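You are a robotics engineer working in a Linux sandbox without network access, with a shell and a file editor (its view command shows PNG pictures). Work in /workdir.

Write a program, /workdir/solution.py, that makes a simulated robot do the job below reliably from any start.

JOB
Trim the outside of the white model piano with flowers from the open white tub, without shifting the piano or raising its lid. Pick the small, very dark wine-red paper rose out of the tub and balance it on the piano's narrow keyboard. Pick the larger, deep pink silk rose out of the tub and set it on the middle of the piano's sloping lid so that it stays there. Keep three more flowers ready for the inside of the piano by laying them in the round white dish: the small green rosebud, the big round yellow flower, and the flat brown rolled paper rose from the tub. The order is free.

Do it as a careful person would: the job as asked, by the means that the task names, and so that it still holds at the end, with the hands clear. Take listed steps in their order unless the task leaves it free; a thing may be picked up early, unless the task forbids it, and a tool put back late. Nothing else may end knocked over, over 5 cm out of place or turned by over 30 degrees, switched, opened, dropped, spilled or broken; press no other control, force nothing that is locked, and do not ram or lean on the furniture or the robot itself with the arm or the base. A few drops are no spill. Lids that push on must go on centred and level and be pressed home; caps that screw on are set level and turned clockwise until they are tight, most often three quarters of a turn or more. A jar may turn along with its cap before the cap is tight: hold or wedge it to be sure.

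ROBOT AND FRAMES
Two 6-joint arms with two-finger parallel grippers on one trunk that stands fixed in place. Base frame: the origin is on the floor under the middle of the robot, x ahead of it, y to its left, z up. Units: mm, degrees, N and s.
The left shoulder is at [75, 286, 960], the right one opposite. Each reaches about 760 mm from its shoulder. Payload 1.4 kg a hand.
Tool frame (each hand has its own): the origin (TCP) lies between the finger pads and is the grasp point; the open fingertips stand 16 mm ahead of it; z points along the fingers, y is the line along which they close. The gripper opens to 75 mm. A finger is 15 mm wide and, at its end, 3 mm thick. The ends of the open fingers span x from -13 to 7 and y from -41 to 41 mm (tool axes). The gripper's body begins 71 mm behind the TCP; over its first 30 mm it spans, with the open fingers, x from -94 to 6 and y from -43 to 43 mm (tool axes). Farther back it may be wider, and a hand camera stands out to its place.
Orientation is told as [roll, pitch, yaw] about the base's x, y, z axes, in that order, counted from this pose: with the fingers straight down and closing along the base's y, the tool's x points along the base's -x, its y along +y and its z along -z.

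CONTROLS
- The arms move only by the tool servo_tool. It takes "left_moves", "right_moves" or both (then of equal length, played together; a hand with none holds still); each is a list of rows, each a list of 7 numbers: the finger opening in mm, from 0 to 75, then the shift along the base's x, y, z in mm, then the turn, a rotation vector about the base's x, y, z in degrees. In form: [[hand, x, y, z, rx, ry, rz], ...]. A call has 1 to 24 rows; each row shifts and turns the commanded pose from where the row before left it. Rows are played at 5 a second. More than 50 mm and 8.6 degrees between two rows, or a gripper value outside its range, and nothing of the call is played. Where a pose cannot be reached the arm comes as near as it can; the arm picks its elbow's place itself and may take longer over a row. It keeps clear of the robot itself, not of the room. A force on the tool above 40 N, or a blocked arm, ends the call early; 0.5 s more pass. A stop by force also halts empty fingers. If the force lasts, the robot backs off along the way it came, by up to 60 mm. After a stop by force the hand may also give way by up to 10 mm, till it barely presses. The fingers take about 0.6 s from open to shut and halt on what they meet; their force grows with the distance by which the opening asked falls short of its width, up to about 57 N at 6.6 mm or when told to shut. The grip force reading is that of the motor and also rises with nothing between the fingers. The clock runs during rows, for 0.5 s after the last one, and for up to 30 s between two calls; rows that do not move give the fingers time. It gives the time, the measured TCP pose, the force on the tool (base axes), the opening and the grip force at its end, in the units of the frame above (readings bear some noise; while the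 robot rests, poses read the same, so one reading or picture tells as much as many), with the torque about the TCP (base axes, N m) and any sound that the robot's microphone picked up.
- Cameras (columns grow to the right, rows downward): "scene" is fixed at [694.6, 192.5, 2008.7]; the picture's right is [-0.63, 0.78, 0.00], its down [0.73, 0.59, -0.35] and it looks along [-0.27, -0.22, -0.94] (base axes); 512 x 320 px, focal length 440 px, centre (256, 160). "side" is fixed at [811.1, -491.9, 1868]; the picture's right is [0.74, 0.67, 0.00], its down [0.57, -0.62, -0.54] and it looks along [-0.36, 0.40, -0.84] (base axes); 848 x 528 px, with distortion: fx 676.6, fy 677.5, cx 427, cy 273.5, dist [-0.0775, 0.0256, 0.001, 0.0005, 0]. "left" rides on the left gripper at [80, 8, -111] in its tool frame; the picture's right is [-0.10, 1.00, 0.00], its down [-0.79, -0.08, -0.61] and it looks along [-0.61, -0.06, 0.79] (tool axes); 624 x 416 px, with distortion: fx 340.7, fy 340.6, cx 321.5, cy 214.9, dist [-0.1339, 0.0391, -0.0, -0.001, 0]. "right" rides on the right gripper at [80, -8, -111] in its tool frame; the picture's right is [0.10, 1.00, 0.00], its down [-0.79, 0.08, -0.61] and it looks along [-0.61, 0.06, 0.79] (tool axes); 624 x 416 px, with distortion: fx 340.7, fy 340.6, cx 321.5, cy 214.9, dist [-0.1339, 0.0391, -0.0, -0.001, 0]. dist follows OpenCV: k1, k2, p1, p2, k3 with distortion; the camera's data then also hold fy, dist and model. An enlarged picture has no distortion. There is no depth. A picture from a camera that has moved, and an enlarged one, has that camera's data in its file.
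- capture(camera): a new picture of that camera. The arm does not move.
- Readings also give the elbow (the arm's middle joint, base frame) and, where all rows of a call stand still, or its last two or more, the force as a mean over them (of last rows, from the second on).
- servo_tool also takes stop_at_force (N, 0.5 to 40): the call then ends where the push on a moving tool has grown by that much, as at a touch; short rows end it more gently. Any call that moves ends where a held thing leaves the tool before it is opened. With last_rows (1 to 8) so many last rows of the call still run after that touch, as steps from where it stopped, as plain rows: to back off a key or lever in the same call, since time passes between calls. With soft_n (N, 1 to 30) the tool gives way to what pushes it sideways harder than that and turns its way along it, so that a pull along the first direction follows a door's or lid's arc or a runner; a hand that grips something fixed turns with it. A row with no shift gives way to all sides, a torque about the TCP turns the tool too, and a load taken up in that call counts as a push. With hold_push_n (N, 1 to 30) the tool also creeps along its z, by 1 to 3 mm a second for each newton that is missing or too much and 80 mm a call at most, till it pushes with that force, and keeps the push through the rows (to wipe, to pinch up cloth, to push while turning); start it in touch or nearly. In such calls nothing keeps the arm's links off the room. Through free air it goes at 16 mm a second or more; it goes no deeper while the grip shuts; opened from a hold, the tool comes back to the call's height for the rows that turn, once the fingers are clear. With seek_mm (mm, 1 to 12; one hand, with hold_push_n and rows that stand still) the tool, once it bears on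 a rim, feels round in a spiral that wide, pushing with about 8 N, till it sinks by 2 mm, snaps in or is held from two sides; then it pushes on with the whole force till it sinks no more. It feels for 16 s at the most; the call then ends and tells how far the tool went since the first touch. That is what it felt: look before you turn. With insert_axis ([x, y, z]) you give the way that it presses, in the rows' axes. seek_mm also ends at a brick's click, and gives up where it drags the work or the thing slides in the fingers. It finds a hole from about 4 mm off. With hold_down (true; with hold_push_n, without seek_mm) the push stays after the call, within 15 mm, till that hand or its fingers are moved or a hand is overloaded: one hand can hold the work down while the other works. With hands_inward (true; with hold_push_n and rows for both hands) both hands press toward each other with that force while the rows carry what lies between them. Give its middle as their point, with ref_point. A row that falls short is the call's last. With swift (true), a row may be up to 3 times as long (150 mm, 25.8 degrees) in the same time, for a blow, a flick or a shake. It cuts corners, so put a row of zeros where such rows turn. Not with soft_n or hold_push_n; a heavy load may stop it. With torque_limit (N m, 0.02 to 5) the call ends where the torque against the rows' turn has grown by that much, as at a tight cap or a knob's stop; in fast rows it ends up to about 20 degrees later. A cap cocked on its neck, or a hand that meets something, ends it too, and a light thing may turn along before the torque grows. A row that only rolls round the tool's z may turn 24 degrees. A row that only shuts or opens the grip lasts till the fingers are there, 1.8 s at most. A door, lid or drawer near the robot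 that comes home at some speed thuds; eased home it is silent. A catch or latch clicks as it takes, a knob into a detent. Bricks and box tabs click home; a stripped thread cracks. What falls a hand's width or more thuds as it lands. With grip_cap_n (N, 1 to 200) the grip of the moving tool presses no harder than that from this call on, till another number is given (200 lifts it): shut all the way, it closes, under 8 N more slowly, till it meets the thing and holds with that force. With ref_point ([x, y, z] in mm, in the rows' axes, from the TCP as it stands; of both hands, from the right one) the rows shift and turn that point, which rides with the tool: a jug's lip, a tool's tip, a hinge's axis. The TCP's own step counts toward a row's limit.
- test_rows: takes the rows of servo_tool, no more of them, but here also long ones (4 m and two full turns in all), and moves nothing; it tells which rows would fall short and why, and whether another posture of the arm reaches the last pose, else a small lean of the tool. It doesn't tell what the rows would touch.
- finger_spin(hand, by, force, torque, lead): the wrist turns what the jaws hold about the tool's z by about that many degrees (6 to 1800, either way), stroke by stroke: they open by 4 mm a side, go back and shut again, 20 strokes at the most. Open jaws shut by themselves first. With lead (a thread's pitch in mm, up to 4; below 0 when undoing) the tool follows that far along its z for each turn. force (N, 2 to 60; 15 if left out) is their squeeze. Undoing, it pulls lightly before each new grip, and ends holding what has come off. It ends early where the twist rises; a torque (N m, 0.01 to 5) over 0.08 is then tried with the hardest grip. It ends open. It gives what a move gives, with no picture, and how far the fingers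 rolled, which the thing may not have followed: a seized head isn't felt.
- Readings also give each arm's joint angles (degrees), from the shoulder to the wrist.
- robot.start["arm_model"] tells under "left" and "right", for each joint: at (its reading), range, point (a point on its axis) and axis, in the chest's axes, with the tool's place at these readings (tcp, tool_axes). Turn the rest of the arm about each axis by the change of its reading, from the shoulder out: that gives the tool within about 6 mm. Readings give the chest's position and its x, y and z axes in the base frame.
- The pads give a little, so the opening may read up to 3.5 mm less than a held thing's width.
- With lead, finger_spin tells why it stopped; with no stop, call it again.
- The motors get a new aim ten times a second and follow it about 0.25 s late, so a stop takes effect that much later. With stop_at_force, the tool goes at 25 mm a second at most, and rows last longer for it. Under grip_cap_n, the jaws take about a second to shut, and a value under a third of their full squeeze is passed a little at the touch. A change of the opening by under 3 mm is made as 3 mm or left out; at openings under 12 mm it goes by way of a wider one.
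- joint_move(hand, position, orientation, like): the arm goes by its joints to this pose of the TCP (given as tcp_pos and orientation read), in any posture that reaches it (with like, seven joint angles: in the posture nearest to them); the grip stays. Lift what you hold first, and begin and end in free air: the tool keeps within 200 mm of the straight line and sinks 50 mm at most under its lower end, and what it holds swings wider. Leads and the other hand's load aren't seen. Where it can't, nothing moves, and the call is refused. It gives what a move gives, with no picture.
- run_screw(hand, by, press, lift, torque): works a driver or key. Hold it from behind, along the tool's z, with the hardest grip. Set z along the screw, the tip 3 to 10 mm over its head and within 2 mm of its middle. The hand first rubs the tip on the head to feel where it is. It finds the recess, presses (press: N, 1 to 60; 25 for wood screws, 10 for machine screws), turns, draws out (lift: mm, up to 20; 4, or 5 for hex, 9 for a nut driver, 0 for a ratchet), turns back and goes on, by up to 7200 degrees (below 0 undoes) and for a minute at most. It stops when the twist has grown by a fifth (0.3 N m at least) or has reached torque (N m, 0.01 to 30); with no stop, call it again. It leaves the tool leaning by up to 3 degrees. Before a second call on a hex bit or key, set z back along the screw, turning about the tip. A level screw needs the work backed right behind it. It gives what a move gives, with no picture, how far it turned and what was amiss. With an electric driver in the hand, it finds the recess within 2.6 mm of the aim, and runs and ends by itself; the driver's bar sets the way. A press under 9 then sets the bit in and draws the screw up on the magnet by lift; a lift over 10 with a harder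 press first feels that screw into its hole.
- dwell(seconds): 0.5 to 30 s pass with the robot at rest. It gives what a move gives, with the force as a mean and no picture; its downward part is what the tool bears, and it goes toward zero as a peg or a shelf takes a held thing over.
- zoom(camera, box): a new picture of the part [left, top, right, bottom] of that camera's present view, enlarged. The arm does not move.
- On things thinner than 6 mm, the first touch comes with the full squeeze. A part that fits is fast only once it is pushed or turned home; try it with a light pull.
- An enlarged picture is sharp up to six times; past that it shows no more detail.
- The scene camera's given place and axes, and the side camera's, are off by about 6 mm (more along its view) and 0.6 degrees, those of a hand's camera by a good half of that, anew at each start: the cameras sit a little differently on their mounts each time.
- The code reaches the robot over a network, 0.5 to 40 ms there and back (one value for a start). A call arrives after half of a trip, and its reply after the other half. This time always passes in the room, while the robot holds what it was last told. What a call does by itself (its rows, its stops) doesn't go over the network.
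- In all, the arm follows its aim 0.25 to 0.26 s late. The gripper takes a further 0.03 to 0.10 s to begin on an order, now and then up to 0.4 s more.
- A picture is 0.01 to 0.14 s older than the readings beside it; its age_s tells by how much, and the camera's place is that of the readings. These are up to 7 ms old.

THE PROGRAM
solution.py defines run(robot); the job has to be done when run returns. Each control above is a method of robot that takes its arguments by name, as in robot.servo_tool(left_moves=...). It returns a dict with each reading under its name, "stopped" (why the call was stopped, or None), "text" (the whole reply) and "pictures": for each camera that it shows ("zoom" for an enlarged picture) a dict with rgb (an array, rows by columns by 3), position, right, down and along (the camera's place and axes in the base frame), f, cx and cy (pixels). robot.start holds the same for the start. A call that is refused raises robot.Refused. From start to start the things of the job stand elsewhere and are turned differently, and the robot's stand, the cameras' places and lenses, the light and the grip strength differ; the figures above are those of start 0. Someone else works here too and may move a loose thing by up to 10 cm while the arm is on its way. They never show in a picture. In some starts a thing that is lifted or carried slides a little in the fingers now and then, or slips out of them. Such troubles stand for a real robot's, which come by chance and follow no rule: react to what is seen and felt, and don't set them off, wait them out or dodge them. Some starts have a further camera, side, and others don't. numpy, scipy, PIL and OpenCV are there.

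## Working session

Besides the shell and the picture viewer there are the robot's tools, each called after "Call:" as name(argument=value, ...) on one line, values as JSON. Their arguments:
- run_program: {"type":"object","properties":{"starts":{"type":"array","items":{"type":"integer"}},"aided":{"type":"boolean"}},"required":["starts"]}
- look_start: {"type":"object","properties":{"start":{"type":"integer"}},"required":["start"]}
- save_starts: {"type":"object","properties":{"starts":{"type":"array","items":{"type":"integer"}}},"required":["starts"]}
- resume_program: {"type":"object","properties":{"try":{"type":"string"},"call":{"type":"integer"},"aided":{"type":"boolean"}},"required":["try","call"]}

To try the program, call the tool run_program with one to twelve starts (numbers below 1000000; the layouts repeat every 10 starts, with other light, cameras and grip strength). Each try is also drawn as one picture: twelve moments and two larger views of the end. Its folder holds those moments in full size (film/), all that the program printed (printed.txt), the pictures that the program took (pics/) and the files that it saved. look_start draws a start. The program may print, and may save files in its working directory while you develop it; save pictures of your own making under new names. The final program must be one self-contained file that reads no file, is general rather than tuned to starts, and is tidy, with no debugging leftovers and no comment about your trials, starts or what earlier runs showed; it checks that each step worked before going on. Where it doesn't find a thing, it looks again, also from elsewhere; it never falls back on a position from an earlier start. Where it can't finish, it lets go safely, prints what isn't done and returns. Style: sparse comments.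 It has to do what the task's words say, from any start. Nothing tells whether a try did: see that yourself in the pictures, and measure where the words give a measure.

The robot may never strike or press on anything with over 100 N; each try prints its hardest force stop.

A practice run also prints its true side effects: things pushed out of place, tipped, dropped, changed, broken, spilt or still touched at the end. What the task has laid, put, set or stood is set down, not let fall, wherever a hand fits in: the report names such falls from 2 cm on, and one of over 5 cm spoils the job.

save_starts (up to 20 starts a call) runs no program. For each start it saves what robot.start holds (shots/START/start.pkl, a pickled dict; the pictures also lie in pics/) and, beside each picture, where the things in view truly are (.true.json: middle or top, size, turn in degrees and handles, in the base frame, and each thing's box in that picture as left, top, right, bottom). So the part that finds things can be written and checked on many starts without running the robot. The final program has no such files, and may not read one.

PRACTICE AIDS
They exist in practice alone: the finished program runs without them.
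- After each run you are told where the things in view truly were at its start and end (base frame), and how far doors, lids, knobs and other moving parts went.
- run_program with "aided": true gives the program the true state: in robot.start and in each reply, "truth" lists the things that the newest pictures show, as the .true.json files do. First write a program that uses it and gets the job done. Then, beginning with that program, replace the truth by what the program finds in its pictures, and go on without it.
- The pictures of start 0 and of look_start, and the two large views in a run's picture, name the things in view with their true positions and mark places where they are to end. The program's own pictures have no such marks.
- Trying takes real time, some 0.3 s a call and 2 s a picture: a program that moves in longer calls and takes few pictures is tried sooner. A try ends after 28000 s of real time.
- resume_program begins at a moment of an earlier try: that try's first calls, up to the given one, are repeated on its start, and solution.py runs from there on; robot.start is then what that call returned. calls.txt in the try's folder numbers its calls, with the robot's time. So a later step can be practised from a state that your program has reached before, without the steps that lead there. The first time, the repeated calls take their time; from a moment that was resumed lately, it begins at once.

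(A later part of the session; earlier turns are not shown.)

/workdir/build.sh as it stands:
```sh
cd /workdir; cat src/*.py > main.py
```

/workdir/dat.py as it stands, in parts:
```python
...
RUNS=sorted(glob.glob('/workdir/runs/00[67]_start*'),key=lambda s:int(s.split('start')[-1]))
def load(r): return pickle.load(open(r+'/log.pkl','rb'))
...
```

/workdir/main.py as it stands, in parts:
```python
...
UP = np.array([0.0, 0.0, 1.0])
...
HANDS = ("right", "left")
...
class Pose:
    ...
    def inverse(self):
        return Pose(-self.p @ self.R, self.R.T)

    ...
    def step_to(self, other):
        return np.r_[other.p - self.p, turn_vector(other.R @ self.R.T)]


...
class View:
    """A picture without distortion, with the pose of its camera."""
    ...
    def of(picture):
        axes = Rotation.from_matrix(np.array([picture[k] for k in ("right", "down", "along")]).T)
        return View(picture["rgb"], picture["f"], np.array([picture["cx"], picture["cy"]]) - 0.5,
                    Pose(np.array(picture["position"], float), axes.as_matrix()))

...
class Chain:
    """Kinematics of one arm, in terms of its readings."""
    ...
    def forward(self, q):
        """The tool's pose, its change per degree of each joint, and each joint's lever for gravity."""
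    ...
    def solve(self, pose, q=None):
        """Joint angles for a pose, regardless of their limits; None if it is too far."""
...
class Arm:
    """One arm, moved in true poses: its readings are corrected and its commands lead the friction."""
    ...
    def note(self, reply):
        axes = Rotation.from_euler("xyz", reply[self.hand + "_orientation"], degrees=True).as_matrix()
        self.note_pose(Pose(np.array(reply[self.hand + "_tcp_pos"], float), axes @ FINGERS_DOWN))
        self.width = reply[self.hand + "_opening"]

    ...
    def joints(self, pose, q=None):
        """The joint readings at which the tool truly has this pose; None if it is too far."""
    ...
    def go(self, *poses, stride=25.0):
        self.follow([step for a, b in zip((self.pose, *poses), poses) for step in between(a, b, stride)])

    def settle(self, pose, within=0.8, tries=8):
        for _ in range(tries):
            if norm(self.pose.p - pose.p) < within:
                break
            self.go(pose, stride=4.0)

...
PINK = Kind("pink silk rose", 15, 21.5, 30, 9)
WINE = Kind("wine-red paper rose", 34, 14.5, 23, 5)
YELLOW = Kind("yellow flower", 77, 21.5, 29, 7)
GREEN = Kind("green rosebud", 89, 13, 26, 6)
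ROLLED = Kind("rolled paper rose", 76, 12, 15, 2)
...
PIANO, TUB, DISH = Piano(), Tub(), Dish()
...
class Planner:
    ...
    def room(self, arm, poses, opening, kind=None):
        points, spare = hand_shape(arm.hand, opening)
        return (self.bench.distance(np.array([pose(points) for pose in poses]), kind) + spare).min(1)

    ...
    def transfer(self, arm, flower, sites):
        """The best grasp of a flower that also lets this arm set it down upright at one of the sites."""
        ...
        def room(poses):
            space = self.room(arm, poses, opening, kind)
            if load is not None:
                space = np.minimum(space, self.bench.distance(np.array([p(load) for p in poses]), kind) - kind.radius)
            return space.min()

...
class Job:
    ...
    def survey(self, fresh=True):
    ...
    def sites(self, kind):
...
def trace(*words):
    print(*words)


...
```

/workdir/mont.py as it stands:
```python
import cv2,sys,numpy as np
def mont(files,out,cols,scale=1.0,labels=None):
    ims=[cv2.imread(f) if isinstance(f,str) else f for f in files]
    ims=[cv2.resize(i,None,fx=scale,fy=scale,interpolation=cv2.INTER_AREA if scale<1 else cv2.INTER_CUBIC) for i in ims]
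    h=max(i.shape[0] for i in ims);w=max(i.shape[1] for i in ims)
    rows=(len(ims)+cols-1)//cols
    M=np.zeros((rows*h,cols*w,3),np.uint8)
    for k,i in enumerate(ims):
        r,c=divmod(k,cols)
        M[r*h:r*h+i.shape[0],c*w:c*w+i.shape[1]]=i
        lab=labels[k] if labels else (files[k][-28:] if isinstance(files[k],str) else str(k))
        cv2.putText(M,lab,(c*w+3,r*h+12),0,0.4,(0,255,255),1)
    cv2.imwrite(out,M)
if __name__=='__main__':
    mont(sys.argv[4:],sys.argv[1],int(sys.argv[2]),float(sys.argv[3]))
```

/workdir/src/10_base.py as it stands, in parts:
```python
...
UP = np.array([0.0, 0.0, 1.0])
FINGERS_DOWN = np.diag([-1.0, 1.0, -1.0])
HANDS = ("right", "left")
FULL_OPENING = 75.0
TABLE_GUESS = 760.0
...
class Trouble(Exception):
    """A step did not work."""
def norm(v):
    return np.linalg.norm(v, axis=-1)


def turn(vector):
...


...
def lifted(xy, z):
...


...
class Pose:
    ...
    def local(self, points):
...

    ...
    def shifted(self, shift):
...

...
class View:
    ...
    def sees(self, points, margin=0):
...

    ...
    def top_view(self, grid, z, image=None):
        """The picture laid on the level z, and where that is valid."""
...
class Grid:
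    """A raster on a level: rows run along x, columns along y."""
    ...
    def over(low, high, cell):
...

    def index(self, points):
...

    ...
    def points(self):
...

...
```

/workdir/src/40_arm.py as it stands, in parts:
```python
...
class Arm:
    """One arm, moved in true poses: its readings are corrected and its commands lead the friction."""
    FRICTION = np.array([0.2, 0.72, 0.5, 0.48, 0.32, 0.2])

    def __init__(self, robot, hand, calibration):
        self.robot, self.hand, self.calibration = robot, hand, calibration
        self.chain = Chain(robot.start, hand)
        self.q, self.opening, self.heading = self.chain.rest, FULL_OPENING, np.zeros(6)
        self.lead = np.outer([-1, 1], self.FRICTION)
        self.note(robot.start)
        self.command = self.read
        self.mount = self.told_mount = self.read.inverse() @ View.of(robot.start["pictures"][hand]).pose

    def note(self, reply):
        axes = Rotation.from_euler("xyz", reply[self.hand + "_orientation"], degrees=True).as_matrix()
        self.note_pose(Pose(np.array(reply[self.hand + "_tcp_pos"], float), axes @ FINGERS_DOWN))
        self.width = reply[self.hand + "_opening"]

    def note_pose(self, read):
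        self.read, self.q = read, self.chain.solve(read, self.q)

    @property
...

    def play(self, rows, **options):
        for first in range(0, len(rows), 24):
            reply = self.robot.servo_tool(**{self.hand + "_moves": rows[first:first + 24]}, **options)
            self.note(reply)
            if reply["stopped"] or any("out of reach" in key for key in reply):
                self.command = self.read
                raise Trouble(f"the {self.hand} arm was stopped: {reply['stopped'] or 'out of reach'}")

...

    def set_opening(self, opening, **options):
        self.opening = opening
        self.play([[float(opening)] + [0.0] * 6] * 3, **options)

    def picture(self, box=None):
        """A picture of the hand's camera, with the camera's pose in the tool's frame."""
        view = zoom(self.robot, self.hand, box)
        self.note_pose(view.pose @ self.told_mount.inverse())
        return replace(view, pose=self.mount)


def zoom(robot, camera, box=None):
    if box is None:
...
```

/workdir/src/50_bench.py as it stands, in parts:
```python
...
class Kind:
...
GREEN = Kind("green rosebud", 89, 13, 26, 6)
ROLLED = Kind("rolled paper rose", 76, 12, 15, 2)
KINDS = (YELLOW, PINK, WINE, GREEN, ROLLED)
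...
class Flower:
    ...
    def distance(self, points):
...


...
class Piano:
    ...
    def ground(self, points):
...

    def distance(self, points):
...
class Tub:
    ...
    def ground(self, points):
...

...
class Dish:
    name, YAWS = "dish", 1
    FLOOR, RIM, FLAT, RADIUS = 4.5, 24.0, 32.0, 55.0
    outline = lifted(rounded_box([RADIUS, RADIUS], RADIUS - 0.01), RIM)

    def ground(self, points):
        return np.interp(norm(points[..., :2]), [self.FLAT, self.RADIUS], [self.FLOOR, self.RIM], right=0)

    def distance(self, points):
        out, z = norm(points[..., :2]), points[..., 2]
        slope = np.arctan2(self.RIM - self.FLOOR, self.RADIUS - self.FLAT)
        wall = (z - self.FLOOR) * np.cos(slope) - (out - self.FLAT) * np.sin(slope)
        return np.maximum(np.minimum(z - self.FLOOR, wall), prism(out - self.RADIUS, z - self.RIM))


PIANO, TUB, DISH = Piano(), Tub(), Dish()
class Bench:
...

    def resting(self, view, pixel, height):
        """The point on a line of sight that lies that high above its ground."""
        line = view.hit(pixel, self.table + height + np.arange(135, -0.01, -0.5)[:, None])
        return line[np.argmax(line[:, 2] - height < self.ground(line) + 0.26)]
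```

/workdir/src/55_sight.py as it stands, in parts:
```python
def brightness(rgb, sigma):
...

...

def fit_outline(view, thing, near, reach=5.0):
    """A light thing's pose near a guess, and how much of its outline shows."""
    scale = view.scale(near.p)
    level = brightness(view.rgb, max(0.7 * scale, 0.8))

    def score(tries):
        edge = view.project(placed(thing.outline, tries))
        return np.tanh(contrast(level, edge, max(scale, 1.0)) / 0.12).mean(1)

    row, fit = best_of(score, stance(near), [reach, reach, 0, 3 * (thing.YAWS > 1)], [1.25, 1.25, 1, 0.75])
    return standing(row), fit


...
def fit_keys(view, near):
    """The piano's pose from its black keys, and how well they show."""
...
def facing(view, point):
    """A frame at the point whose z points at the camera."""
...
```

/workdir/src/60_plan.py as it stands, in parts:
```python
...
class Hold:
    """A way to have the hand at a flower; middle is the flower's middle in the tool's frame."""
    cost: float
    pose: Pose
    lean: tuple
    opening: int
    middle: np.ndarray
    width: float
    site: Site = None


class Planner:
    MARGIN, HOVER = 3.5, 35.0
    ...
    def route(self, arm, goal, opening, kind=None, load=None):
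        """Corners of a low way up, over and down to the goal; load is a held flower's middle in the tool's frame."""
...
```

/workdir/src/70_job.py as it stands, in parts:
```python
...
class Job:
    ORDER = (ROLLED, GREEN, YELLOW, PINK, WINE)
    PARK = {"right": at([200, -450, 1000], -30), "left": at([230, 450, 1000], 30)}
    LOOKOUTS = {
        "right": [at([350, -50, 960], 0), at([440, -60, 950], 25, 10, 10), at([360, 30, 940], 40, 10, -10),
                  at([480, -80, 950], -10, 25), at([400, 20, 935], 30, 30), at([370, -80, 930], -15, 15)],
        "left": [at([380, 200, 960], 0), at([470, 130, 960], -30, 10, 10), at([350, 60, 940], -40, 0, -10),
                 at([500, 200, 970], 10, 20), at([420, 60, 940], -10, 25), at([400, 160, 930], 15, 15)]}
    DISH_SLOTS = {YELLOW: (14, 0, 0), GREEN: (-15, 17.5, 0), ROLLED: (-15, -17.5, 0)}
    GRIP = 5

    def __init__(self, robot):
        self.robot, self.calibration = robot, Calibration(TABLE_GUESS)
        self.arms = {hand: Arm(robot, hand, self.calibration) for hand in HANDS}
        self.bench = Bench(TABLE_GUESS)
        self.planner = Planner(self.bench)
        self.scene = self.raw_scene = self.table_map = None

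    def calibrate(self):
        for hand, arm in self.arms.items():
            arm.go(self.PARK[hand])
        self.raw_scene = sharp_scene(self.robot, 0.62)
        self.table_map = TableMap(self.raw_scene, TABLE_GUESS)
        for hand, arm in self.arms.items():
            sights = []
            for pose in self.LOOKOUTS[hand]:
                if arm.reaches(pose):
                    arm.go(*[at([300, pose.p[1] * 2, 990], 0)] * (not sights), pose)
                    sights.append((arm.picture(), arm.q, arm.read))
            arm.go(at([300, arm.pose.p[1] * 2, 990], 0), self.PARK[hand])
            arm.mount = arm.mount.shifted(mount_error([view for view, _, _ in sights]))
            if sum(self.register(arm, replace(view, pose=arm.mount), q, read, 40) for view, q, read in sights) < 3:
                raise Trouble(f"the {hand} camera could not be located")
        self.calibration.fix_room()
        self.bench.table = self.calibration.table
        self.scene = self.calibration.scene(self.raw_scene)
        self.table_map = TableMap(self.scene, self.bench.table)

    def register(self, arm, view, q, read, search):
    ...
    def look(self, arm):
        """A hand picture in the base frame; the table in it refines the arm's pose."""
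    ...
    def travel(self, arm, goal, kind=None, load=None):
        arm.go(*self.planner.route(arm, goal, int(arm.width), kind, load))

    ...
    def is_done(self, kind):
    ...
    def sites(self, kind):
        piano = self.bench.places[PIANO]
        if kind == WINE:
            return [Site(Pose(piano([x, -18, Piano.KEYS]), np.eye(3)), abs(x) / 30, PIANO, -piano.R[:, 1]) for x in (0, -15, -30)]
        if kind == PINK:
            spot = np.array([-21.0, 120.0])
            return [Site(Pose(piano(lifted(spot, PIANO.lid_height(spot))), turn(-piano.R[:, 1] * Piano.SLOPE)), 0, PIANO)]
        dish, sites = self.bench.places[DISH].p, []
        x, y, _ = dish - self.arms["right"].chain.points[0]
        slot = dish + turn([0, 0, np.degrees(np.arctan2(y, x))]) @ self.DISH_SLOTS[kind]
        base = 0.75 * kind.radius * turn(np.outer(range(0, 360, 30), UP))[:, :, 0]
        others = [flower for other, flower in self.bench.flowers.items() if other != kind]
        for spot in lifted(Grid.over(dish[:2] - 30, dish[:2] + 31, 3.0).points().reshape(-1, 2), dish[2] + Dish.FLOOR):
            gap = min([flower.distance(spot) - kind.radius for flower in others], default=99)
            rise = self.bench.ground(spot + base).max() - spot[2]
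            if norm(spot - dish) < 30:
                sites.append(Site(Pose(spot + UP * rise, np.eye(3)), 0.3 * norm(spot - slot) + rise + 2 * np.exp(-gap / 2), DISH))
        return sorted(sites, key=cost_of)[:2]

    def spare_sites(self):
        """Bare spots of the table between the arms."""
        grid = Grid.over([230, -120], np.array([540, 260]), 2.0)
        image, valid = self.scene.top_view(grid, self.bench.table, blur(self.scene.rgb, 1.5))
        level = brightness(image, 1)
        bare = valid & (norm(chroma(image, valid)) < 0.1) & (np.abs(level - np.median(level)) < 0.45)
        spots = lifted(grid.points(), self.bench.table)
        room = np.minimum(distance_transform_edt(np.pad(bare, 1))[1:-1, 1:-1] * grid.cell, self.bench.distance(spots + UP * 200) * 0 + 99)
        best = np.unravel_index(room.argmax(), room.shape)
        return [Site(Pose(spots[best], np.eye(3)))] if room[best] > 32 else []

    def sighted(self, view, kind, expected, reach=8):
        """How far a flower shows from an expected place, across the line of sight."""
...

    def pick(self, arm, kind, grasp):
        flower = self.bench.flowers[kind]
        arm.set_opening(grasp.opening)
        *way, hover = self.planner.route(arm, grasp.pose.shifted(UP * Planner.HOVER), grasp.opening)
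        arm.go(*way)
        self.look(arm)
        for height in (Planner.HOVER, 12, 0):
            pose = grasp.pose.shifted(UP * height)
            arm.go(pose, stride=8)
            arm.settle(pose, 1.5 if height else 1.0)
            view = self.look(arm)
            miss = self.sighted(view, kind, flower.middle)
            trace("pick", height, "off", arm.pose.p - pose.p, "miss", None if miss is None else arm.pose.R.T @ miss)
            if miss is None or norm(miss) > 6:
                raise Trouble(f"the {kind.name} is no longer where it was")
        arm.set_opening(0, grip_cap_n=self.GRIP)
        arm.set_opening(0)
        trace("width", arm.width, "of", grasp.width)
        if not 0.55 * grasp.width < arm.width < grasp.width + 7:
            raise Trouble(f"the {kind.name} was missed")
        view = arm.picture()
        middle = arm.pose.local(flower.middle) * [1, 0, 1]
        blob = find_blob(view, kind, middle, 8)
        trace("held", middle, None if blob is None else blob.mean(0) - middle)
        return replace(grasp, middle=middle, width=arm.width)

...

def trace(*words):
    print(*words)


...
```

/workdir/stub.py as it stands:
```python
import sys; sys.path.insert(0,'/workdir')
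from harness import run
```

```bash
cd /workdir && cat > an2.py <<'E'
import pickle,sys,glob,numpy as np
np.set_printoptions(suppress=True,precision=2,linewidth=220,floatmode='fixed',sign=' ')
from main import *
r=glob.glob(f'runs/{sys.argv[1]}*')[0];hand=sys.argv[2]
start,log=pickle.load(open(r+'/log.pkl','rb'))
arm=Arm.__new__(Arm);arm.hand=hand;arm.chain=Chain(start,hand);arm.q=arm.chain.rest;arm.note(start);cmd=arm.read
mount=arm.read.inverse()@View.of(start['pictures'][hand]).pose
print(mount.p)
for i,(n,k,rep) in enumerate(log):
    if n=='servo_tool': arm.note(rep);qr=np.array(rep[hand+'_joint angles'])[[0,1,3,4,5,6]]
    elif n=='zoom' and k['camera']==hand and (i+1) in map(int,sys.argv[3:]):
        c=View.of({**rep['pictures']['zoom'],'rgb':None}).pose
        d=(arm.read@mount).step_to(c)
        print(i+1,'base',d,'tool',d[:3]@arm.read.R,'q',qr.round().astype(int),'fk',(arm.chain.forward(qr)[0].step_to(arm.read)))
E
python3 an2.py 010 right 21 23 25 27 29 31 49 51 63 82 92 115 136 146 152 164 182 201 207 307 314 320 342
```

```text
[  80.32  -10.10 -111.79]
21 base [ 0.30 -0.07  0.30  0.08  0.00 -0.02] tool [-0.30 -0.07 -0.31] q [ 37  33  66  80  90  37] fk [-0.30  0.03  0.03 -0.02  0.06 -0.00]
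23 base [-1.01 -0.19  0.69  0.02  0.05  0.03] tool [ 0.85  0.39 -0.80] q [ 28  43  52  74  81   4] fk [ 0.26 -0.14 -0.55 -0.05  0.04  0.01]
25 base [-1.08 -0.63 -0.20  0.05  0.03 -0.00] tool [ 1.25  0.21 -0.04] q [  51   44   53   76  102   11] fk [ 0.45 -0.62  0.02 -0.09  0.01  0.02]
27 base [ 0.95  0.01  0.35  0.06  0.01  0.01] tool [-1.00  0.18  0.08] q [  30   36   64   60  106   38] fk [ 0.15  0.08 -0.06  0.05  0.01  0.04]
29 base [-0.24 -0.02  0.17  0.02  0.11  0.09] tool [ 0.11  0.11 -0.25] q [ 45  26  85  40  97  13] fk [-0.08 -0.17 -0.26  0.02 -0.02 -0.08]
31 base [ 1.00 -0.35  0.41  0.03  0.03  0.03] tool [-1.12 -0.08 -0.14] q [  35   22   89   60  101   49] fk [-0.04 -0.08 -0.15 -0.01 -0.03  0.05]
49 base [-1.82 -2.01 -0.66 -0.13  0.24 -0.03] tool [ 2.27  1.60  0.21] q [ 25  73  24  70  97 -57] fk [ 0.14 -0.48  0.40  0.00 -0.01 -0.01]
51 base [-1.57 -2.25 -0.50 -0.04  0.08  0.03] tool [ 2.47  1.29  0.14] q [ 25  73  26  69  97 -57] fk [ 0.14  0.26 -0.07  0.01 -0.03 -0.06]
63 base [-1.44 -2.21 -0.18 -0.02  0.09  0.03] tool [ 2.40  1.09 -0.13] q [ 25  72  34  61  98 -57] fk [ 0.13 -0.27 -0.29 -0.03 -0.01 -0.05]
82 base [-1.52 -1.67 -0.25 -0.03  0.06  0.00] tool [ 1.69  1.17 -0.97] q [ 17  50  68  35  74 -61] fk [ 0.32  0.23  0.36 -0.03 -0.06  0.07]
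92 base [-1.83 -1.72 -0.06 -0.07  0.06 -0.00] tool [ 1.95  1.42 -0.71] q [ 22  61  48  52  89 -58] fk [ 0.09  0.08 -0.52  0.03  0.05  0.08]
115 base [-1.57 -1.53 -0.41 -0.03  0.12  0.05] tool [ 1.65  1.28 -0.78] q [ 17  50  69  34  74 -60] fk [ 0.56 -0.24  0.21  0.02 -0.08  0.00]
136 base [-1.38 -0.63  0.38 -0.06  0.08  0.00] tool [ 1.39  0.54 -0.46] q [43 51 68 59 90 -2] fk [ 0.11  0.43  0.15  0.10 -0.07  0.10]
146 base [-1.16 -0.87  0.06 -0.01  0.04  0.05] tool [ 1.43  0.21 -0.14] q [43 54 71 53 90 -2] fk [ 0.01 -0.44 -0.43 -0.05  0.08 -0.10]
152 base [ 0.33  0.04  0.18  0.01 -0.01  0.02] tool [-0.34  0.04 -0.16] q [  33   23  114   40   90   34] fk [ 0.17 -0.48  0.04  0.00  0.00 -0.07]
164 base [ 0.20  0.14  0.03  0.00 -0.02  0.00] tool [-0.20  0.14 -0.02] q [  33   28  116   33   90   34] fk [ 0.25  0.30 -0.07  0.05  0.02  0.03]
182 base [-1.76 -2.02 -0.09 -0.06  0.09 -0.01] tool [ 2.20  1.53 -0.04] q [ 54  57  57  63  90 -30] fk [-0.44 -0.25 -0.70 -0.06  0.08  0.08]
201 base [-1.71 -2.07  0.16 -0.07  0.07 -0.01] tool [ 2.22  1.49 -0.32] q [ 54  59  61  57  90 -30] fk [ 0.16 -0.47 -0.54 -0.05  0.01  0.05]
207 base [-0.36 -0.35  0.03  0.03  0.07  0.04] tool [ 0.48 -0.15 -0.05] q [  33   30  103   44   90    6] fk [-0.22 -0.24 -0.30 -0.03  0.03  0.01]
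307 base [-0.16 -0.16  0.43 -0.01  0.10  0.07] tool [-0.10 -0.08 -0.47] q [24 49 76 17 90 -2] fk [-0.45  0.03 -0.76  0.02  0.07  0.02]
314 base [-0.14 -0.36  0.31  0.02  0.07  0.08] tool [ 0.04 -0.27 -0.41] q [25 52 78 12 91 -2] fk [-0.04  0.63  0.21  0.05 -0.05  0.06]
320 base [-0.55 -0.19  0.37  0.06  0.09  0.05] tool [ 0.21  0.12 -0.64] q [ 43  36  84  22  98   8] fk [-0.34 -0.18 -0.85 -0.09  0.10  0.06]
342 base [-0.38 -0.04  0.46  0.02  0.09  0.12] tool [-0.02  0.16 -0.57] q [ 42  40  85  17  97   7] fk [-0.25 -0.14 -0.34 -0.01  0.02 -0.06]
```

```bash
cd /workdir && cat > solution.py <<'E'
def run(robot):
    def show(t,r): print(t,r['clock'],r['right_tcp_pos'],r['right_orientation'])
    show('dwell',robot.dwell(seconds=0.5))
    show('dwell',robot.dwell(seconds=10))
    show('dwell',robot.dwell(seconds=20))
    for i in range(3): show('left',robot.servo_tool(left_moves=[[50,0,0,0.6*(-1)**i,0,0,0]]))
    show('right0',robot.servo_tool(right_moves=[[37,0,0,0,0,0,0]]))
    for i in range(3): show('left',robot.servo_tool(left_moves=[[50,0,0,20*(-1)**i,0,0,0]]))
    show('right0',robot.servo_tool(right_moves=[[37,0,0,0,0,0,0]]))
    show('right.02',robot.servo_tool(right_moves=[[37,0,0,0.02,0,0,0]]))
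    show('right.02',robot.servo_tool(right_moves=[[37,0,0,-0.02,0,0,0]]))
E
```

```text
(no output)
```

Call:
resume_program(try="010_start2", call=314)

```text
start 2: the program ran to its end; ended at 442 s after 13 calls; force stops 0; side effects: none; picture: runs/021_start2/film.png
truly, at the start (base frame, mm): wine-red paper rose middle [584.0, -74.0, 775.0], turned -90.0 degrees; piano keyboard top [483.0, 47.0, 821.0], turned -60.0 degrees; pink silk rose middle [510.0, -100.0, 778.0], turned -90.0 degrees; piano lid top top [591.0, 135.0, 873.0], turned -60.0 degrees; green rosebud middle [385.0, -13.0, 773.0], turned 98.0 degrees; trinket dish middle [334.0, -121.0, 772.0], turned -122.0 degrees; yellow ranunculus middle [355.0, 51.0, 775.0], turned 101.0 degrees; rolled paper rose middle [584.0, -127.0, 771.0], turned -90.0 degrees; tall support block middle [520.0, 68.0, 853.0], turned -60.0 degrees; black tub lid middle [380.0, 260.0, 762.0], turned -90.0 degrees; piano lid middle [564.0, 113.0, 873.0], turned to 11.9 degrees (shut 12.0, open 96.0); flower tub middle [530.0, -100.0, 789.0], turned -90.0 degrees; model piano middle [570.0, 100.0, 808.0], turned -60.0 degrees; tall support block middle [625.0, 129.0, 853.0], turned -60.0 degrees; glass mixing mat middle [613.0, 318.0, 762.0], turned -90.0 degrees
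truly, at the end (base frame, mm): wine-red paper rose middle [584.0, -74.0, 775.0], turned -90.0 degrees; piano keyboard top [483.0, 47.0, 821.0], turned -60.0 degrees; pink silk rose middle [510.0, -100.0, 778.0], turned -90.0 degrees; piano lid top top [591.0, 135.0, 873.0], turned -60.0 degrees; green rosebud middle [311.0, -118.0, 781.0], turned 51.0 degrees; trinket dish middle [333.0, -120.0, 772.0], turned -123.0 degrees; yellow ranunculus middle [344.0, -114.0, 783.0], turned 48.0 degrees; rolled paper rose middle [590.0, -128.0, 771.0], turned -85.0 degrees; flower tub middle [529.0, -100.0, 789.0], turned -90.0 degrees; tall support block middle [520.0, 68.0, 853.0], turned -60.0 degrees; model piano middle [570.0, 100.0, 808.0], turned -60.0 degrees; piano lid middle [564.0, 113.0, 873.0], turned to 11.9 degrees (shut 12.0, open 96.0); tall support block middle [625.0, 129.0, 853.0], turned -60.0 degrees; large wooden heart middle [759.0, 90.0, 761.0], turned -85.0 degrees; art brush middle [820.0, -56.0, 765.0], turned 0.0 degrees; art brush middle [820.0, -28.0, 765.0], turned 0.0 degrees
truly, parts that move: piano lid turns from 12 (shut) to 96 (open) degrees: 11.9 at the start, 11.9 to 11.9 on the way, 11.9 at the end
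dwell 403.2 [577.4, -67.9, 790.6] [-2.8, -37.8, 27.3]
dwell 413.7 [577.5, -67.8, 791.4] [-2.8, -37.9, 27.4]
dwell 434.3 [577.8, -66.7, 792.3] [-2.9, -38.0, 27.5]
left 435.2 [577.8, -66.6, 792.3] [-2.9, -38.0, 27.5]
left 435.9 [577.8, -66.6, 792.3] [-2.9, -38.0, 27.5]
left 436.7 [577.8, -66.6, 792.4] [-2.9, -38.0, 27.5]
right0 437.4 [577.8, -66.6, 792.4] [-2.9, -38.0, 27.5]
left 438.1 [577.8, -66.6, 792.4] [-2.9, -38.0, 27.5]
left 438.9 [577.8, -66.5, 792.5] [-2.9, -38.0, 27.5]
left 439.6 [577.8, -66.5, 792.5] [-2.9, -38.0, 27.5]
right0 440.3 [577.9, -66.5, 792.5] [-2.9, -38.0, 27.5]
right.02 441.1 [577.9, -66.5, 792.5] [-2.9, -38.0, 27.5]
right.02 441.8 [577.9, -66.5, 792.6] [-2.9, -38.0, 27.5]
```

```bash
cd /workdir && cp stub.py solution.py && cat t11.py && python3 - <<'E'
import re
p='src/40_arm.py';s=open(p).read()
s=s.replace('''        self.note_pose(Pose(np.array(reply[self.hand + "_tcp_pos"], float), axes @ FINGERS_DOWN))
        self.width = reply[self.hand + "_opening"]

    def note_pose(self, read):
        self.read, self.q = read, self.chain.solve(read, self.q)
''','''        self.read = Pose(np.array(reply[self.hand + "_tcp_pos"], float), axes @ FINGERS_DOWN)
        self.q, self.squeeze = self.chain.solve(self.read, self.q), reply[self.hand + "_gripper_force"]
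''')
s=s.replace("self.mount = self.told_mount = self.read","self.mount = self.read")
s=s.replace('''    def set_opening(self, opening, **options):
        self.opening = opening
        self.play([[float(opening)] + [0.0] * 6] * 3, **options)

    def picture(self, box=None):
        """A picture of the hand's camera, with the camera's pose in the tool's frame."""
        view = zoom(self.robot, self.hand, box)
        self.note_pose(view.pose @ self.told_mount.inverse())
        return replace(view, pose=self.mount)
''','''    def set_opening(self, *openings):
        self.opening = openings[-1]
        self.play([[float(opening)] + [0.0] * 6 for opening in (*openings, self.opening)])

    def feels(self, force):
        """Whether the squeeze stays above this force; a single reading is noisy, and high while the fingers move."""
        readings = [self.squeeze]
        for _ in range(2):
            self.set_opening(self.opening)
            readings.append(self.squeeze)
        return np.median(readings) > force

    def grip(self, opening, least):
        """Closes a little farther each time, letting the thing right itself in between, till it is lightly held."""
        while opening >= least:
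            self.set_opening(opening + 4, opening)
            trace("grip", opening, self.squeeze)
            if self.squeeze > self.HOLD and self.feels(self.HOLD):
                return True
            opening -= 1 if self.squeeze > self.TOUCH else 2
        return False

    def still_holds(self):
        if self.squeeze > 2 * self.TOUCH or self.feels(self.TOUCH):
            return True
        self.set_opening(self.opening - 3)
        return self.feels(self.TOUCH)

    def picture(self):
        """A picture of the hand's camera, with the camera's pose in the tool's frame."""
        return replace(zoom(self.robot, self.hand), pose=self.mount)
''')
s=s.replace('''    FRICTION = np.array([0.2, 0.72, 0.5, 0.48, 0.32, 0.2])
''','''    FRICTION = np.array([0.2, 0.72, 0.5, 0.48, 0.32, 0.2])
    TOUCH, HOLD = 0.45, 1.5
''')
s=s.replace("def play(self, rows, **options):","def play(self, rows):").replace("rows[first:first + 24]}, **options)","rows[first:first + 24]})")
open(p,'w').write(s)
p='src/10_base.py';s=open(p).read()
s=s.replace("FULL_OPENING = 75.0","FULL_OPENING = 75")
open(p,'w').write(s)
p='src/50_bench.py';s=open(p).read()
s=s.replace("FLOOR, RIM, FLAT, RADIUS = 4.5, 24.0, 32.0, 55.0","FLOOR, RIM, FLAT, RADIUS = 8.0, 24.0, 32.0, 55.0")
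s=s.replace('ROLLED = Kind("rolled paper rose", 76, 12, 15, 2)','ROLLED = Kind("rolled paper rose", 76, 12, 15, 4)')
open(p,'w').write(s)
E
sh build.sh
```

```text
from dat import *
D=pickle.load(open('cal9.pkl','rb'))
class R: pass
def mkjob(i):
    z,S,H,T=D[i];r=R();r.start=load(RUNS[i])[0];J=Job(r);J.bench.table=z;J.scene=S;J.survey(False);return J
if __name__=='__main__':
  for i in map(int,sys.argv[1:]):
    J=mkjob(i)
    for k in J.ORDER:
      for h in (HANDS if k in(PINK,) else HANDS[:1]):
        t=time.time();a=J.arms[h];p=J.planner.transfer(a,J.bench.flowers[k],J.sites(k))
        if not p: print(k.name,h,None,round(time.time()-t,1));continue
        c,g,s=p;yw=lambda P:round(float(np.degrees(np.arctan2(-P.R[0,1],P.R[1,1]))))
        print(k.name[:6],h,g.lean,'yaw',yw(g.pose),yw(s.pose),'open',g.opening,s.opening,'bite',16-g.middle[2],'room',J.planner.room(a,[g.pose],g.opening,k),J.planner.room(a,[s.pose],s.opening,k),s.site.foot.p,round(time.time()-t,1))
        J.bench.flowers[k]=replace(J.bench.flowers[k],middle=s.site.foot(UP*k.height/2))
    print([s.foot.p for s in J.spare_sites()])
```

```bash
cd /workdir && cat > t11.py <<'E'
from dat import *
D=pickle.load(open('cal9.pkl','rb'))
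class R: pass
def mkjob(i):
    z,S,H,T=D[i];r=R();r.start=load(RUNS[i])[0];J=Job(r);J.bench.table=z;J.scene=S;J.survey(False);return J
yw=lambda P:round(float(np.degrees(np.arctan2(-P.R[0,1],P.R[1,1]))))
if __name__=='__main__':
  K=dict(p=PINK,w=WINE,r=ROLLED,g=GREEN,y=YELLOW)
  for i in map(int,sys.argv[2:]):
    J=mkjob(i);print('--',i,J.bench.places[TUB].p)
    for k in [K[c] for c in sys.argv[1]]:
      for h in (HANDS[1:] if k in(PINK,) else HANDS[:1]):
        t=time.time();a=J.arms[h];p=J.planner.transfer(a,J.bench.flowers[k],J.sites(k))
        if not p: print(k.name,h,None,round(time.time()-t,1));continue
        c,g,s=p
        print(k.name[:6],h,g.lean,'yaw',yw(g.pose),yw(s.pose),'open',g.opening,s.opening,'bite',16-g.middle[2],'room',J.planner.room(a,[g.pose],g.opening,k),J.planner.room(a,[s.pose],s.opening,k),s.site.foot.p,'q',a.joints(g.pose).round(),round(time.time()-t,1))
        J.bench.flowers[k]=replace(J.bench.flowers[k],middle=s.site.foot(UP*k.height/2))
E
cat dat.py | head -20; python3 t11.py prw 0 1 4 8; python3 t11.py pwr 0 1 4 8
```

```text
import numpy as np;np.set_printoptions(suppress=True,linewidth=160,precision=2)
import pickle,glob,time,json,sys
from main import *
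from mont import mont
RUNS=sorted(glob.glob('/workdir/runs/00[67]_start*'),key=lambda s:int(s.split('start')[-1]))
def load(r): return pickle.load(open(r+'/log.pkl','rb'))
def bgr(x): return np.ascontiguousarray(np.clip(x,0,255).astype('u1')[...,::-1])
-- 0 [ 539.23 -101.9   760.59]
pink s left (30, 0) yaw -41 -18 open 52 52 bite 9.0 room [6.41] [6.46] [596.28 130.47 873.74] q [41. 73. 37. 40. 90.  0.] 5.2
rolled right (15, -6) yaw 76 63 open 40 40 bite 1.0 room [6.66] [5.8] [ 330.05 -176.61  768.59] q [ 18.  72.  34.  61.  80. -57.] 2.7
wine-r right (35, 0) yaw 23 29 open 38 38 bite 5.0 room [6.42] [6.7] [486.94  43.69 821.59] q [23. 56. 72. 17. 90. -0.] 5.2
-- 1 [ 476.22 -105.61  758.3 ]
pink s left (20, 0) yaw -46 -20 open 53 53 bite 9.0 room [7.26] [7.33] [534.01 127.03 871.45] q [46. 71. 37. 51. 90. -0.] 4.8
rolled right (0, -6) yaw 79 77 open 40 40 bite 1.0 room [7.82] [7.31] [ 273.66 -137.39  766.3 ] q [ 25.  63.  55.  58.  93. -55.] 5.1
wine-r right (35, 6) yaw 19 28 open 41 41 bite 2.0 room [8.16] [8.16] [417.29  53.16 819.3 ] q [24. 44. 96.  5. 89.  7.] 6.1
-- 4 [ 532.42 -142.13  760.7 ]
pink s left (35, 6) yaw -41 -18 open 56 56 bite 6.0 room [6.73] [6.79] [584.9   91.5  873.85] q [46. 75. 34. 36. 97.  2.] 5.7
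rolled right (10, -6) yaw 73 65 open 40 40 bite 1.0 room [7.11] [6.37] [ 316.35 -173.82  768.7 ] q [ 16.  70.  38.  61.  85. -57.] 4.5
wine-r right (35, 6) yaw 23 29 open 41 41 bite 2.0 room [8.03] [7.83] [477.36   2.5  821.7 ] q [17. 51. 80. 14. 83. -2.] 5.8
-- 8 [ 519.   -101.77  760.57]
pink s left (40, 0) yaw -2 -28 open 58 58 bite 6.0 room [9.1] [9.21] [576.57 132.3  873.72] q [ 48.  64.  56.  29. 117.  38.] 4.7
rolled right (10, -6) yaw 77 65 open 40 40 bite 1.0 room [7.11] [6.37] [ 338.11 -163.55  768.57] q [ 21.  69.  40.  60.  85. -57.] 4.0
wine-r right (40, 0) yaw 54 30 open 44 44 bite 5.0 room [6.66] [6.66] [467.52  45.16 821.57] q [ 19.  52.  80.  13.  69. -28.] 4.5
-- 0 [ 539.23 -101.9   760.59]
pink s left (30, 0) yaw -41 -18 open 52 52 bite 9.0 room [6.41] [6.46] [596.28 130.47 873.74] q [41. 73. 37. 40. 90.  0.] 3.7
wine-r right (35, 0) yaw 23 29 open 38 38 bite 5.0 room [6.42] [6.7] [486.94  43.69 821.59] q [23. 56. 72. 17. 90. -0.] 5.0
rolled right (15, -6) yaw 76 63 open 40 40 bite 1.0 room [6.66] [5.8] [ 330.05 -176.61  768.59] q [ 18.  72.  34.  61.  80. -57.] 5.8
-- 1 [ 476.22 -105.61  758.3 ]
pink s left (20, 0) yaw -46 -20 open 53 53 bite 9.0 room [7.26] [7.33] [534.01 127.03 871.45] q [46. 71. 37. 51. 90. -0.] 4.2
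wine-r right (35, 6) yaw 19 28 open 41 41 bite 2.0 room [8.16] [8.16] [417.29  53.16 819.3 ] q [24. 44. 96.  5. 89.  7.] 5.8
rolled right (0, -6) yaw 79 77 open 40 40 bite 1.0 room [7.82] [7.31] [ 273.66 -137.39  766.3 ] q [ 25.  63.  55.  58.  93. -55.] 7.0
-- 4 [ 532.42 -142.13  760.7 ]
pink s left (35, 6) yaw -41 -18 open 56 56 bite 6.0 room [6.73] [6.79] [584.9   91.5  873.85] q [46. 75. 34. 36. 97.  2.] 7.4
wine-r right (35, 6) yaw 23 29 open 41 41 bite 2.0 room [8.03] [7.83] [477.36   2.5  821.7 ] q [17. 51. 80. 14. 83. -2.] 5.8
rolled right (10, -6) yaw 73 65 open 40 40 bite 1.0 room [7.11] [6.37] [ 316.35 -173.82  768.7 ] q [ 16.  70.  38.  61.  85. -57.] 4.5
-- 8 [ 519.   -101.77  760.57]
pink s left (40, 0) yaw -2 -28 open 58 58 bite 6.0 room [9.1] [9.21] [576.57 132.3  873.72] q [ 48.  64.  56.  29. 117.  38.] 5.4
wine-r right (40, 0) yaw 54 30 open 44 44 bite 5.0 room [6.66] [6.66] [467.52  45.16 821.57] q [ 19.  52.  80.  13.  69. -28.] 5.2
rolled right (10, -6) yaw 77 65 open 40 40 bite 1.0 room [7.11] [6.37] [ 338.11 -163.55  768.57] q [ 21.  69.  40.  60.  85. -57.] 4.0
```

```bash
cd /workdir && python3 - <<'E'
p='src/50_bench.py';s=open(p).read()
s=s.replace('''    def resting(self, view, pixel, height):''','''    def shows(self, view, flower):
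        """Whether nothing that is known hides the flower from this camera."""
        rim = facing(view, flower.middle)(0.7 * flower.kind.radius * CIRCLE)
        lines = rim + (view.pose.p - rim) * np.linspace(0.15, 1, 80)[:, None, None]
        return view.sees(rim, 10).all() and self.distance(lines, flower.kind).min() > 0

    def resting(self, view, pixel, height):''')
open(p,'w').write(s)
p='src/10_base.py';s=open(p).read()
s=s.replace('''FINGERS_DOWN =''','''CIRCLE = np.array([[np.cos(a), np.sin(a), 0] for a in np.radians(range(0, 360, 30))])
FINGERS_DOWN =''',1)
open(p,'w').write(s)
p='src/55_sight.py';s=open(p).read()
s=s.replace('''def fit_outline(view, thing, near, reach=5.0):''','''def fit_outline(view, thing, near, shown=slice(None)):''')
s=s.replace("max(scale, 1.0)) / 0.12).mean(1)","max(scale, 1.0)) / 0.12)[:, shown].mean(1)")
s=s.replace("[reach, reach, 0, 3 *","[5, 5, 0, 3 *")
s+='''def shift_between(before, after, middle, radius):
    """How far a held thing has moved across the line of sight between two pictures, and how sure that is."""
    frame = facing(before, middle)
    grid = Grid.over([-radius - 14] * 2, np.array([radius + 14] * 2), 0.4)
    old, new = (replace(view, pose=frame.inverse() @ view.pose).top_view(grid, 0)[0] for view in (before, after))
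    old, new = (brightness(image, 1.0) - brightness(image, 6.0) for image in (old, new))
    core = np.s_[35:-35, 35:-35]
    score = cv2.matchTemplate(new, old[core], cv2.TM_CCOEFF_NORMED, mask=np.uint8(norm(grid.points()) < radius)[core])
    peak = np.unravel_index(score.argmax(), score.shape)
    return frame.R @ lifted((np.array(peak) - 35) * grid.cell, 0.0), score[peak]


'''
open(p,'w').write(s)
p='src/70_job.py';s=open(p).read()
s=s.replace("ORDER = (ROLLED, GREEN, YELLOW, PINK, WINE)","ORDER = (PINK, ROLLED, GREEN, YELLOW, WINE)").replace("    GRIP = 5\n","")
s=s.replace("int(arm.width), kind, load","arm.opening, kind, load")
s=s.replace("0.75 * kind.radius * turn(np.outer(range(0, 360, 30), UP))[:, :, 0]","0.75 * kind.radius * CIRCLE")
s=s.replace("        room = np.minimum(distance_transform_edt(np.pad(bare, 1))[1:-1, 1:-1] * grid.cell, self.bench.distance(spots + UP * 200) * 0 + 99)\n","        room = distance_transform_edt(np.pad(bare & (self.bench.ground(spots) == self.bench.table), 1))[1:-1, 1:-1] * grid.cell\n")
s=s.replace('''                raise Trouble(f"the {hand} camera could not be located")
''','''                raise Trouble(f"the {hand} camera could not be located")
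            trace("mount", arm.mount.p)
''')
i=s.index("    def pick(self");j=s.index("def trace(")
s=s[:i]+'''    def check_place(self, arm, view, thing):
        pose = self.bench.places[thing]
        edge = arm.pose.local(pose(thing.outline)) - arm.mount.p
        ahead = arm.mount.p + edge * (16 - arm.mount.p[2]) / edge[:, 2:]
        hidden = (ahead[:, 0] < 25) & (np.abs(ahead[:, 1]) < arm.opening / 2 + 14 - 0.9 * np.minimum(ahead[:, 0], 0)) | (ahead[:, 0] < -75)
        shown = view.sees(pose(thing.outline), 10) & ~hidden & (edge[:, 2] > 0)
        if shown.mean() > 0.15:
            found, fit = fit_outline(view, thing, pose, shown)
            trace("  check", thing.name, round(shown.mean(), 2), round(fit, 2), found.p - pose.p)

    def pick(self, arm, flower, grasp):
        kind = flower.kind
        arm.set_opening(grasp.opening)
        up, down, hover = self.planner.route(arm, grasp.pose.shifted(UP * Planner.HOVER), grasp.opening)
        arm.go(up, down)
        try:
            for pose, within in ((down, 5), (hover, 1.5), (grasp.pose.shifted(UP * 14), 1.5), (grasp.pose, 0.9)):
                arm.go(pose, stride=8)
                arm.settle(pose, within)
                view = self.look(arm)
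                miss = self.sighted(view, kind, flower.middle) if self.bench.shows(view, flower) else np.zeros(3)
                trace("pick", round(pose.p[2] - grasp.pose.p[2]), "off", arm.pose.p - pose.p, "miss", None if miss is None else arm.pose.R.T @ miss)
                if pose is down and kind in (PINK, WINE, ROLLED):
                    self.check_place(arm, view, TUB)
                if miss is None or norm(miss) > 6:
                    raise Trouble(f"the {kind.name} is no longer where it was")
            arm.settle(grasp.pose, 1.2)
            if not arm.grip(round(grasp.width), 0.55 * grasp.width):
                raise Trouble(f"the {kind.name} was missed")
        except Trouble:
            arm.set_opening(grasp.opening)
            arm.go(replace(arm.pose, p=lifted(arm.pose.p, max(arm.pose.p[2], hover.p[2]))), stride=8)
            raise
        del self.bench.flowers[kind]
        return replace(grasp, middle=arm.pose.local(flower.middle) * [1, 0, 1], width=arm.opening + 4, picture=arm.picture())

    def slide(self, arm, kind, grasp):
        """How far the held flower has slid since it was taken, in the base frame."""
        if not arm.still_holds():
            raise Trouble(f"the {kind.name} slipped out of the fingers")
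        view = arm.picture()
        self.register(arm, view, arm.q, arm.read, 10)
        shift, sure = shift_between(grasp.picture, view, grasp.middle, 0.42 * grasp.width)
        across = facing(view, grasp.middle).R[:, :2]
        fall = across @ across.T @ arm.pose.R.T @ -UP
        drop = shift @ fall / (fall @ fall)
        trace("  slide", shift, round(sure, 2), "drop", round(drop, 1), "squeeze", arm.squeeze)
        return -UP * drop * (sure > 0.4 and drop > 1), replace(view, pose=arm.pose @ view.pose)

    def set_down(self, arm, kind, grasp, setting):
        site, shift = setting.site, np.zeros(3)
        hover = setting.pose.shifted(UP * Planner.HOVER + site.away * 10)
        self.travel(arm, hover, kind, grasp.middle)
        for height, out, within in ((Planner.HOVER, 10, 3), (15, 8, 1.5), (5, 2, 1.2)):
            slide, view = self.slide(arm, kind, grasp)
            if height == Planner.HOVER and site.thing:
                self.check_place(arm, view, site.thing)
            if kind == WINE and site.thing is PIANO and height > 10:
                piano, fit = fit_keys(view, self.bench.places[PIANO])
                trace("keys", self.bench.places[PIANO].local(piano.p), round(fit, 2))
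                shift = (piano.p - self.bench.places[PIANO].p) * (fit > 0.4)
            goal = setting.pose.shifted(shift - slide)
            pose = goal.shifted(UP * height + site.away * out)
            arm.go(pose, stride=6)
            arm.settle(pose, within)
            trace("place", height, "off", arm.pose.p - pose.p)
        slide, view = self.slide(arm, kind, grasp)
        goal = setting.pose.shifted(shift - slide)
        arm.go(goal, stride=2)
        arm.settle(goal, 1.0, 4)
        trace("place 0 off", arm.pose.p - goal.p)
        flower = Flower(kind, arm.pose(grasp.middle) + slide, np.eye(2) * kind.radius ** 2)
        arm.set_opening(setting.opening)
        self.bench.flowers[kind] = flower
        arm.go(goal.shifted(UP * 8 + site.away * 4), hover.shifted(site.away * 5), stride=6)
        trace("left at", self.sighted(self.look(arm), kind, flower.middle))

    def bring(self, kind):
        flower = self.bench.flowers[kind]
        hands = HANDS[::-1] if kind == PINK else HANDS
        for sites, hand in product((self.sites(kind), self.spare_sites()), hands):
            arm = self.arms[hand]
            plan = self.planner.transfer(arm, flower, sites)
            if plan:
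                break
        else:
            raise Trouble(f"the {kind.name} is out of reach")
        _, grasp, setting = plan
        trace("PLAN", kind.name, hand, grasp.lean, grasp.opening, "bite", 16 - grasp.middle[2], round(grasp.cost, 1), round(setting.cost, 1), setting.site.foot.p)
        grasp = self.pick(arm, flower, grasp)
        trace("held", grasp.middle, arm.opening)
        self.set_down(arm, kind, grasp, self.planner.setting(arm, kind, grasp, sites) or setting)

    def run(self):
        self.calibrate()
        self.survey(False)
        tries = dict.fromkeys(self.ORDER, 0)
        while True:
            kind = next((k for k in self.ORDER if not self.is_done(k) and tries[k] < 3 and k in self.bench.flowers), None)
            if kind is None:
                break
            tries[kind] += 1
            try:
                self.bring(kind)
            except Trouble as trouble:
                print(trouble)
            self.survey()
        print("not done:", [k.name for k in self.ORDER if not self.is_done(k)])


'''+s[j:]
open(p,'w').write(s)
p='src/60_plan.py';s=open(p).read()
s=s.replace('''    site: Site = None

''','''    site: Site = None
    picture: View = None

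''',1)
open(p,'w').write(s)
E
sh build.sh; python3 -c "import main"; cat solution.py
```

```text
import sys; sys.path.insert(0,'/workdir')
from harness import run
```

Call:
run_program(starts=[2], aided=true)

```text
start 2: the program ran to its end; ended at 733 s after 592 calls; force stops 0; side effects: none; picture: runs/022_start2/film.png
truly, at the start (base frame, mm): wine-red paper rose middle [584.0, -74.0, 775.0], turned -90.0 degrees; piano keyboard top [483.0, 47.0, 821.0], turned -60.0 degrees; pink silk rose middle [510.0, -100.0, 778.0], turned -90.0 degrees; piano lid top top [591.0, 135.0, 873.0], turned -60.0 degrees; green rosebud middle [385.0, -13.0, 773.0], turned 98.0 degrees; trinket dish middle [334.0, -121.0, 772.0], turned -122.0 degrees; yellow ranunculus middle [355.0, 51.0, 775.0], turned 101.0 degrees; rolled paper rose middle [584.0, -127.0, 771.0], turned -90.0 degrees; tall support block middle [520.0, 68.0, 853.0], turned -60.0 degrees; black tub lid middle [380.0, 260.0, 762.0], turned -90.0 degrees; piano lid middle [564.0, 113.0, 873.0], turned to 11.9 degrees (shut 12.0, open 96.0); flower tub middle [530.0, -100.0, 789.0], turned -90.0 degrees; model piano middle [570.0, 100.0, 808.0], turned -60.0 degrees; tall support block middle [625.0, 129.0, 853.0], turned -60.0 degrees; glass mixing mat middle [613.0, 318.0, 762.0], turned -90.0 degrees
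truly, at the end (base frame, mm): wine-red paper rose middle [479.0, 45.0, 834.0], turned -111.0 degrees; piano keyboard top [482.0, 47.0, 821.0], turned -60.0 degrees; pink silk rose middle [511.0, -100.0, 778.0], turned -90.0 degrees; piano lid top top [591.0, 135.0, 873.0], turned -60.0 degrees; green rosebud middle [382.0, -11.0, 773.0], turned 97.0 degrees; trinket dish middle [334.0, -121.0, 772.0], turned -122.0 degrees; yellow ranunculus middle [357.0, 51.0, 775.0], turned 102.0 degrees; rolled paper rose middle [329.0, -141.0, 776.0], turned -96.0 degrees; wooden plaque middle [350.0, 600.0, 766.0], turned -90.0 degrees; black tub lid middle [380.0, 260.0, 762.0], turned -90.0 degrees; wooden craft stick middle [350.0, 700.0, 761.0], turned -90.0 degrees; sanding block middle [350.0, 800.0, 776.0], turned -90.0 degrees; low spacer block middle [613.0, 451.0, 768.0], turned -97.0 degrees
truly, parts that move: piano lid turns from 12 (shut) to 96 (open) degrees: 11.9 at the start, 11.9 to 11.9 on the way, 11.9 at the end
the left arm was stopped: stopped in row 3 (left hand): the held thing left the tool; the commanded pose is now the measured one
the left arm was stopped: stopped in row 3 (left hand): the held thing left the tool; the commanded pose is now the measured one
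the left arm was stopped: stopped in row 3 (left hand): the held thing left the tool; the commanded pose is now the measured one
the right arm was stopped: stopped in row 3 (right hand): the held thing left the tool; the commanded pose is now the measured one
the right arm was stopped: stopped in row 3 (right hand): the held thing left the tool; the commanded pose is now the measured one
the right arm was stopped: stopped in row 3 (right hand): the held thing left the tool; the commanded pose is now the measured one
the right arm was stopped: stopped in row 3 (right hand): the held thing left the tool; the commanded pose is now the measured one
the right arm was stopped: stopped in row 3 (right hand): the held thing left the tool; the commanded pose is now the measured one
the right arm was stopped: stopped in row 3 (right hand): the held thing left the tool; the commanded pose is now the measured one
the right arm was stopped: stopped in row 3 (right hand): the held thing left the tool; the commanded pose is now the measured one
the right arm was stopped: stopped in row 3 (right hand): the held thing left the tool; the commanded pose is now the measured one
not done: ['pink silk rose', 'rolled paper rose', 'green rosebud', 'yellow flower']
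```

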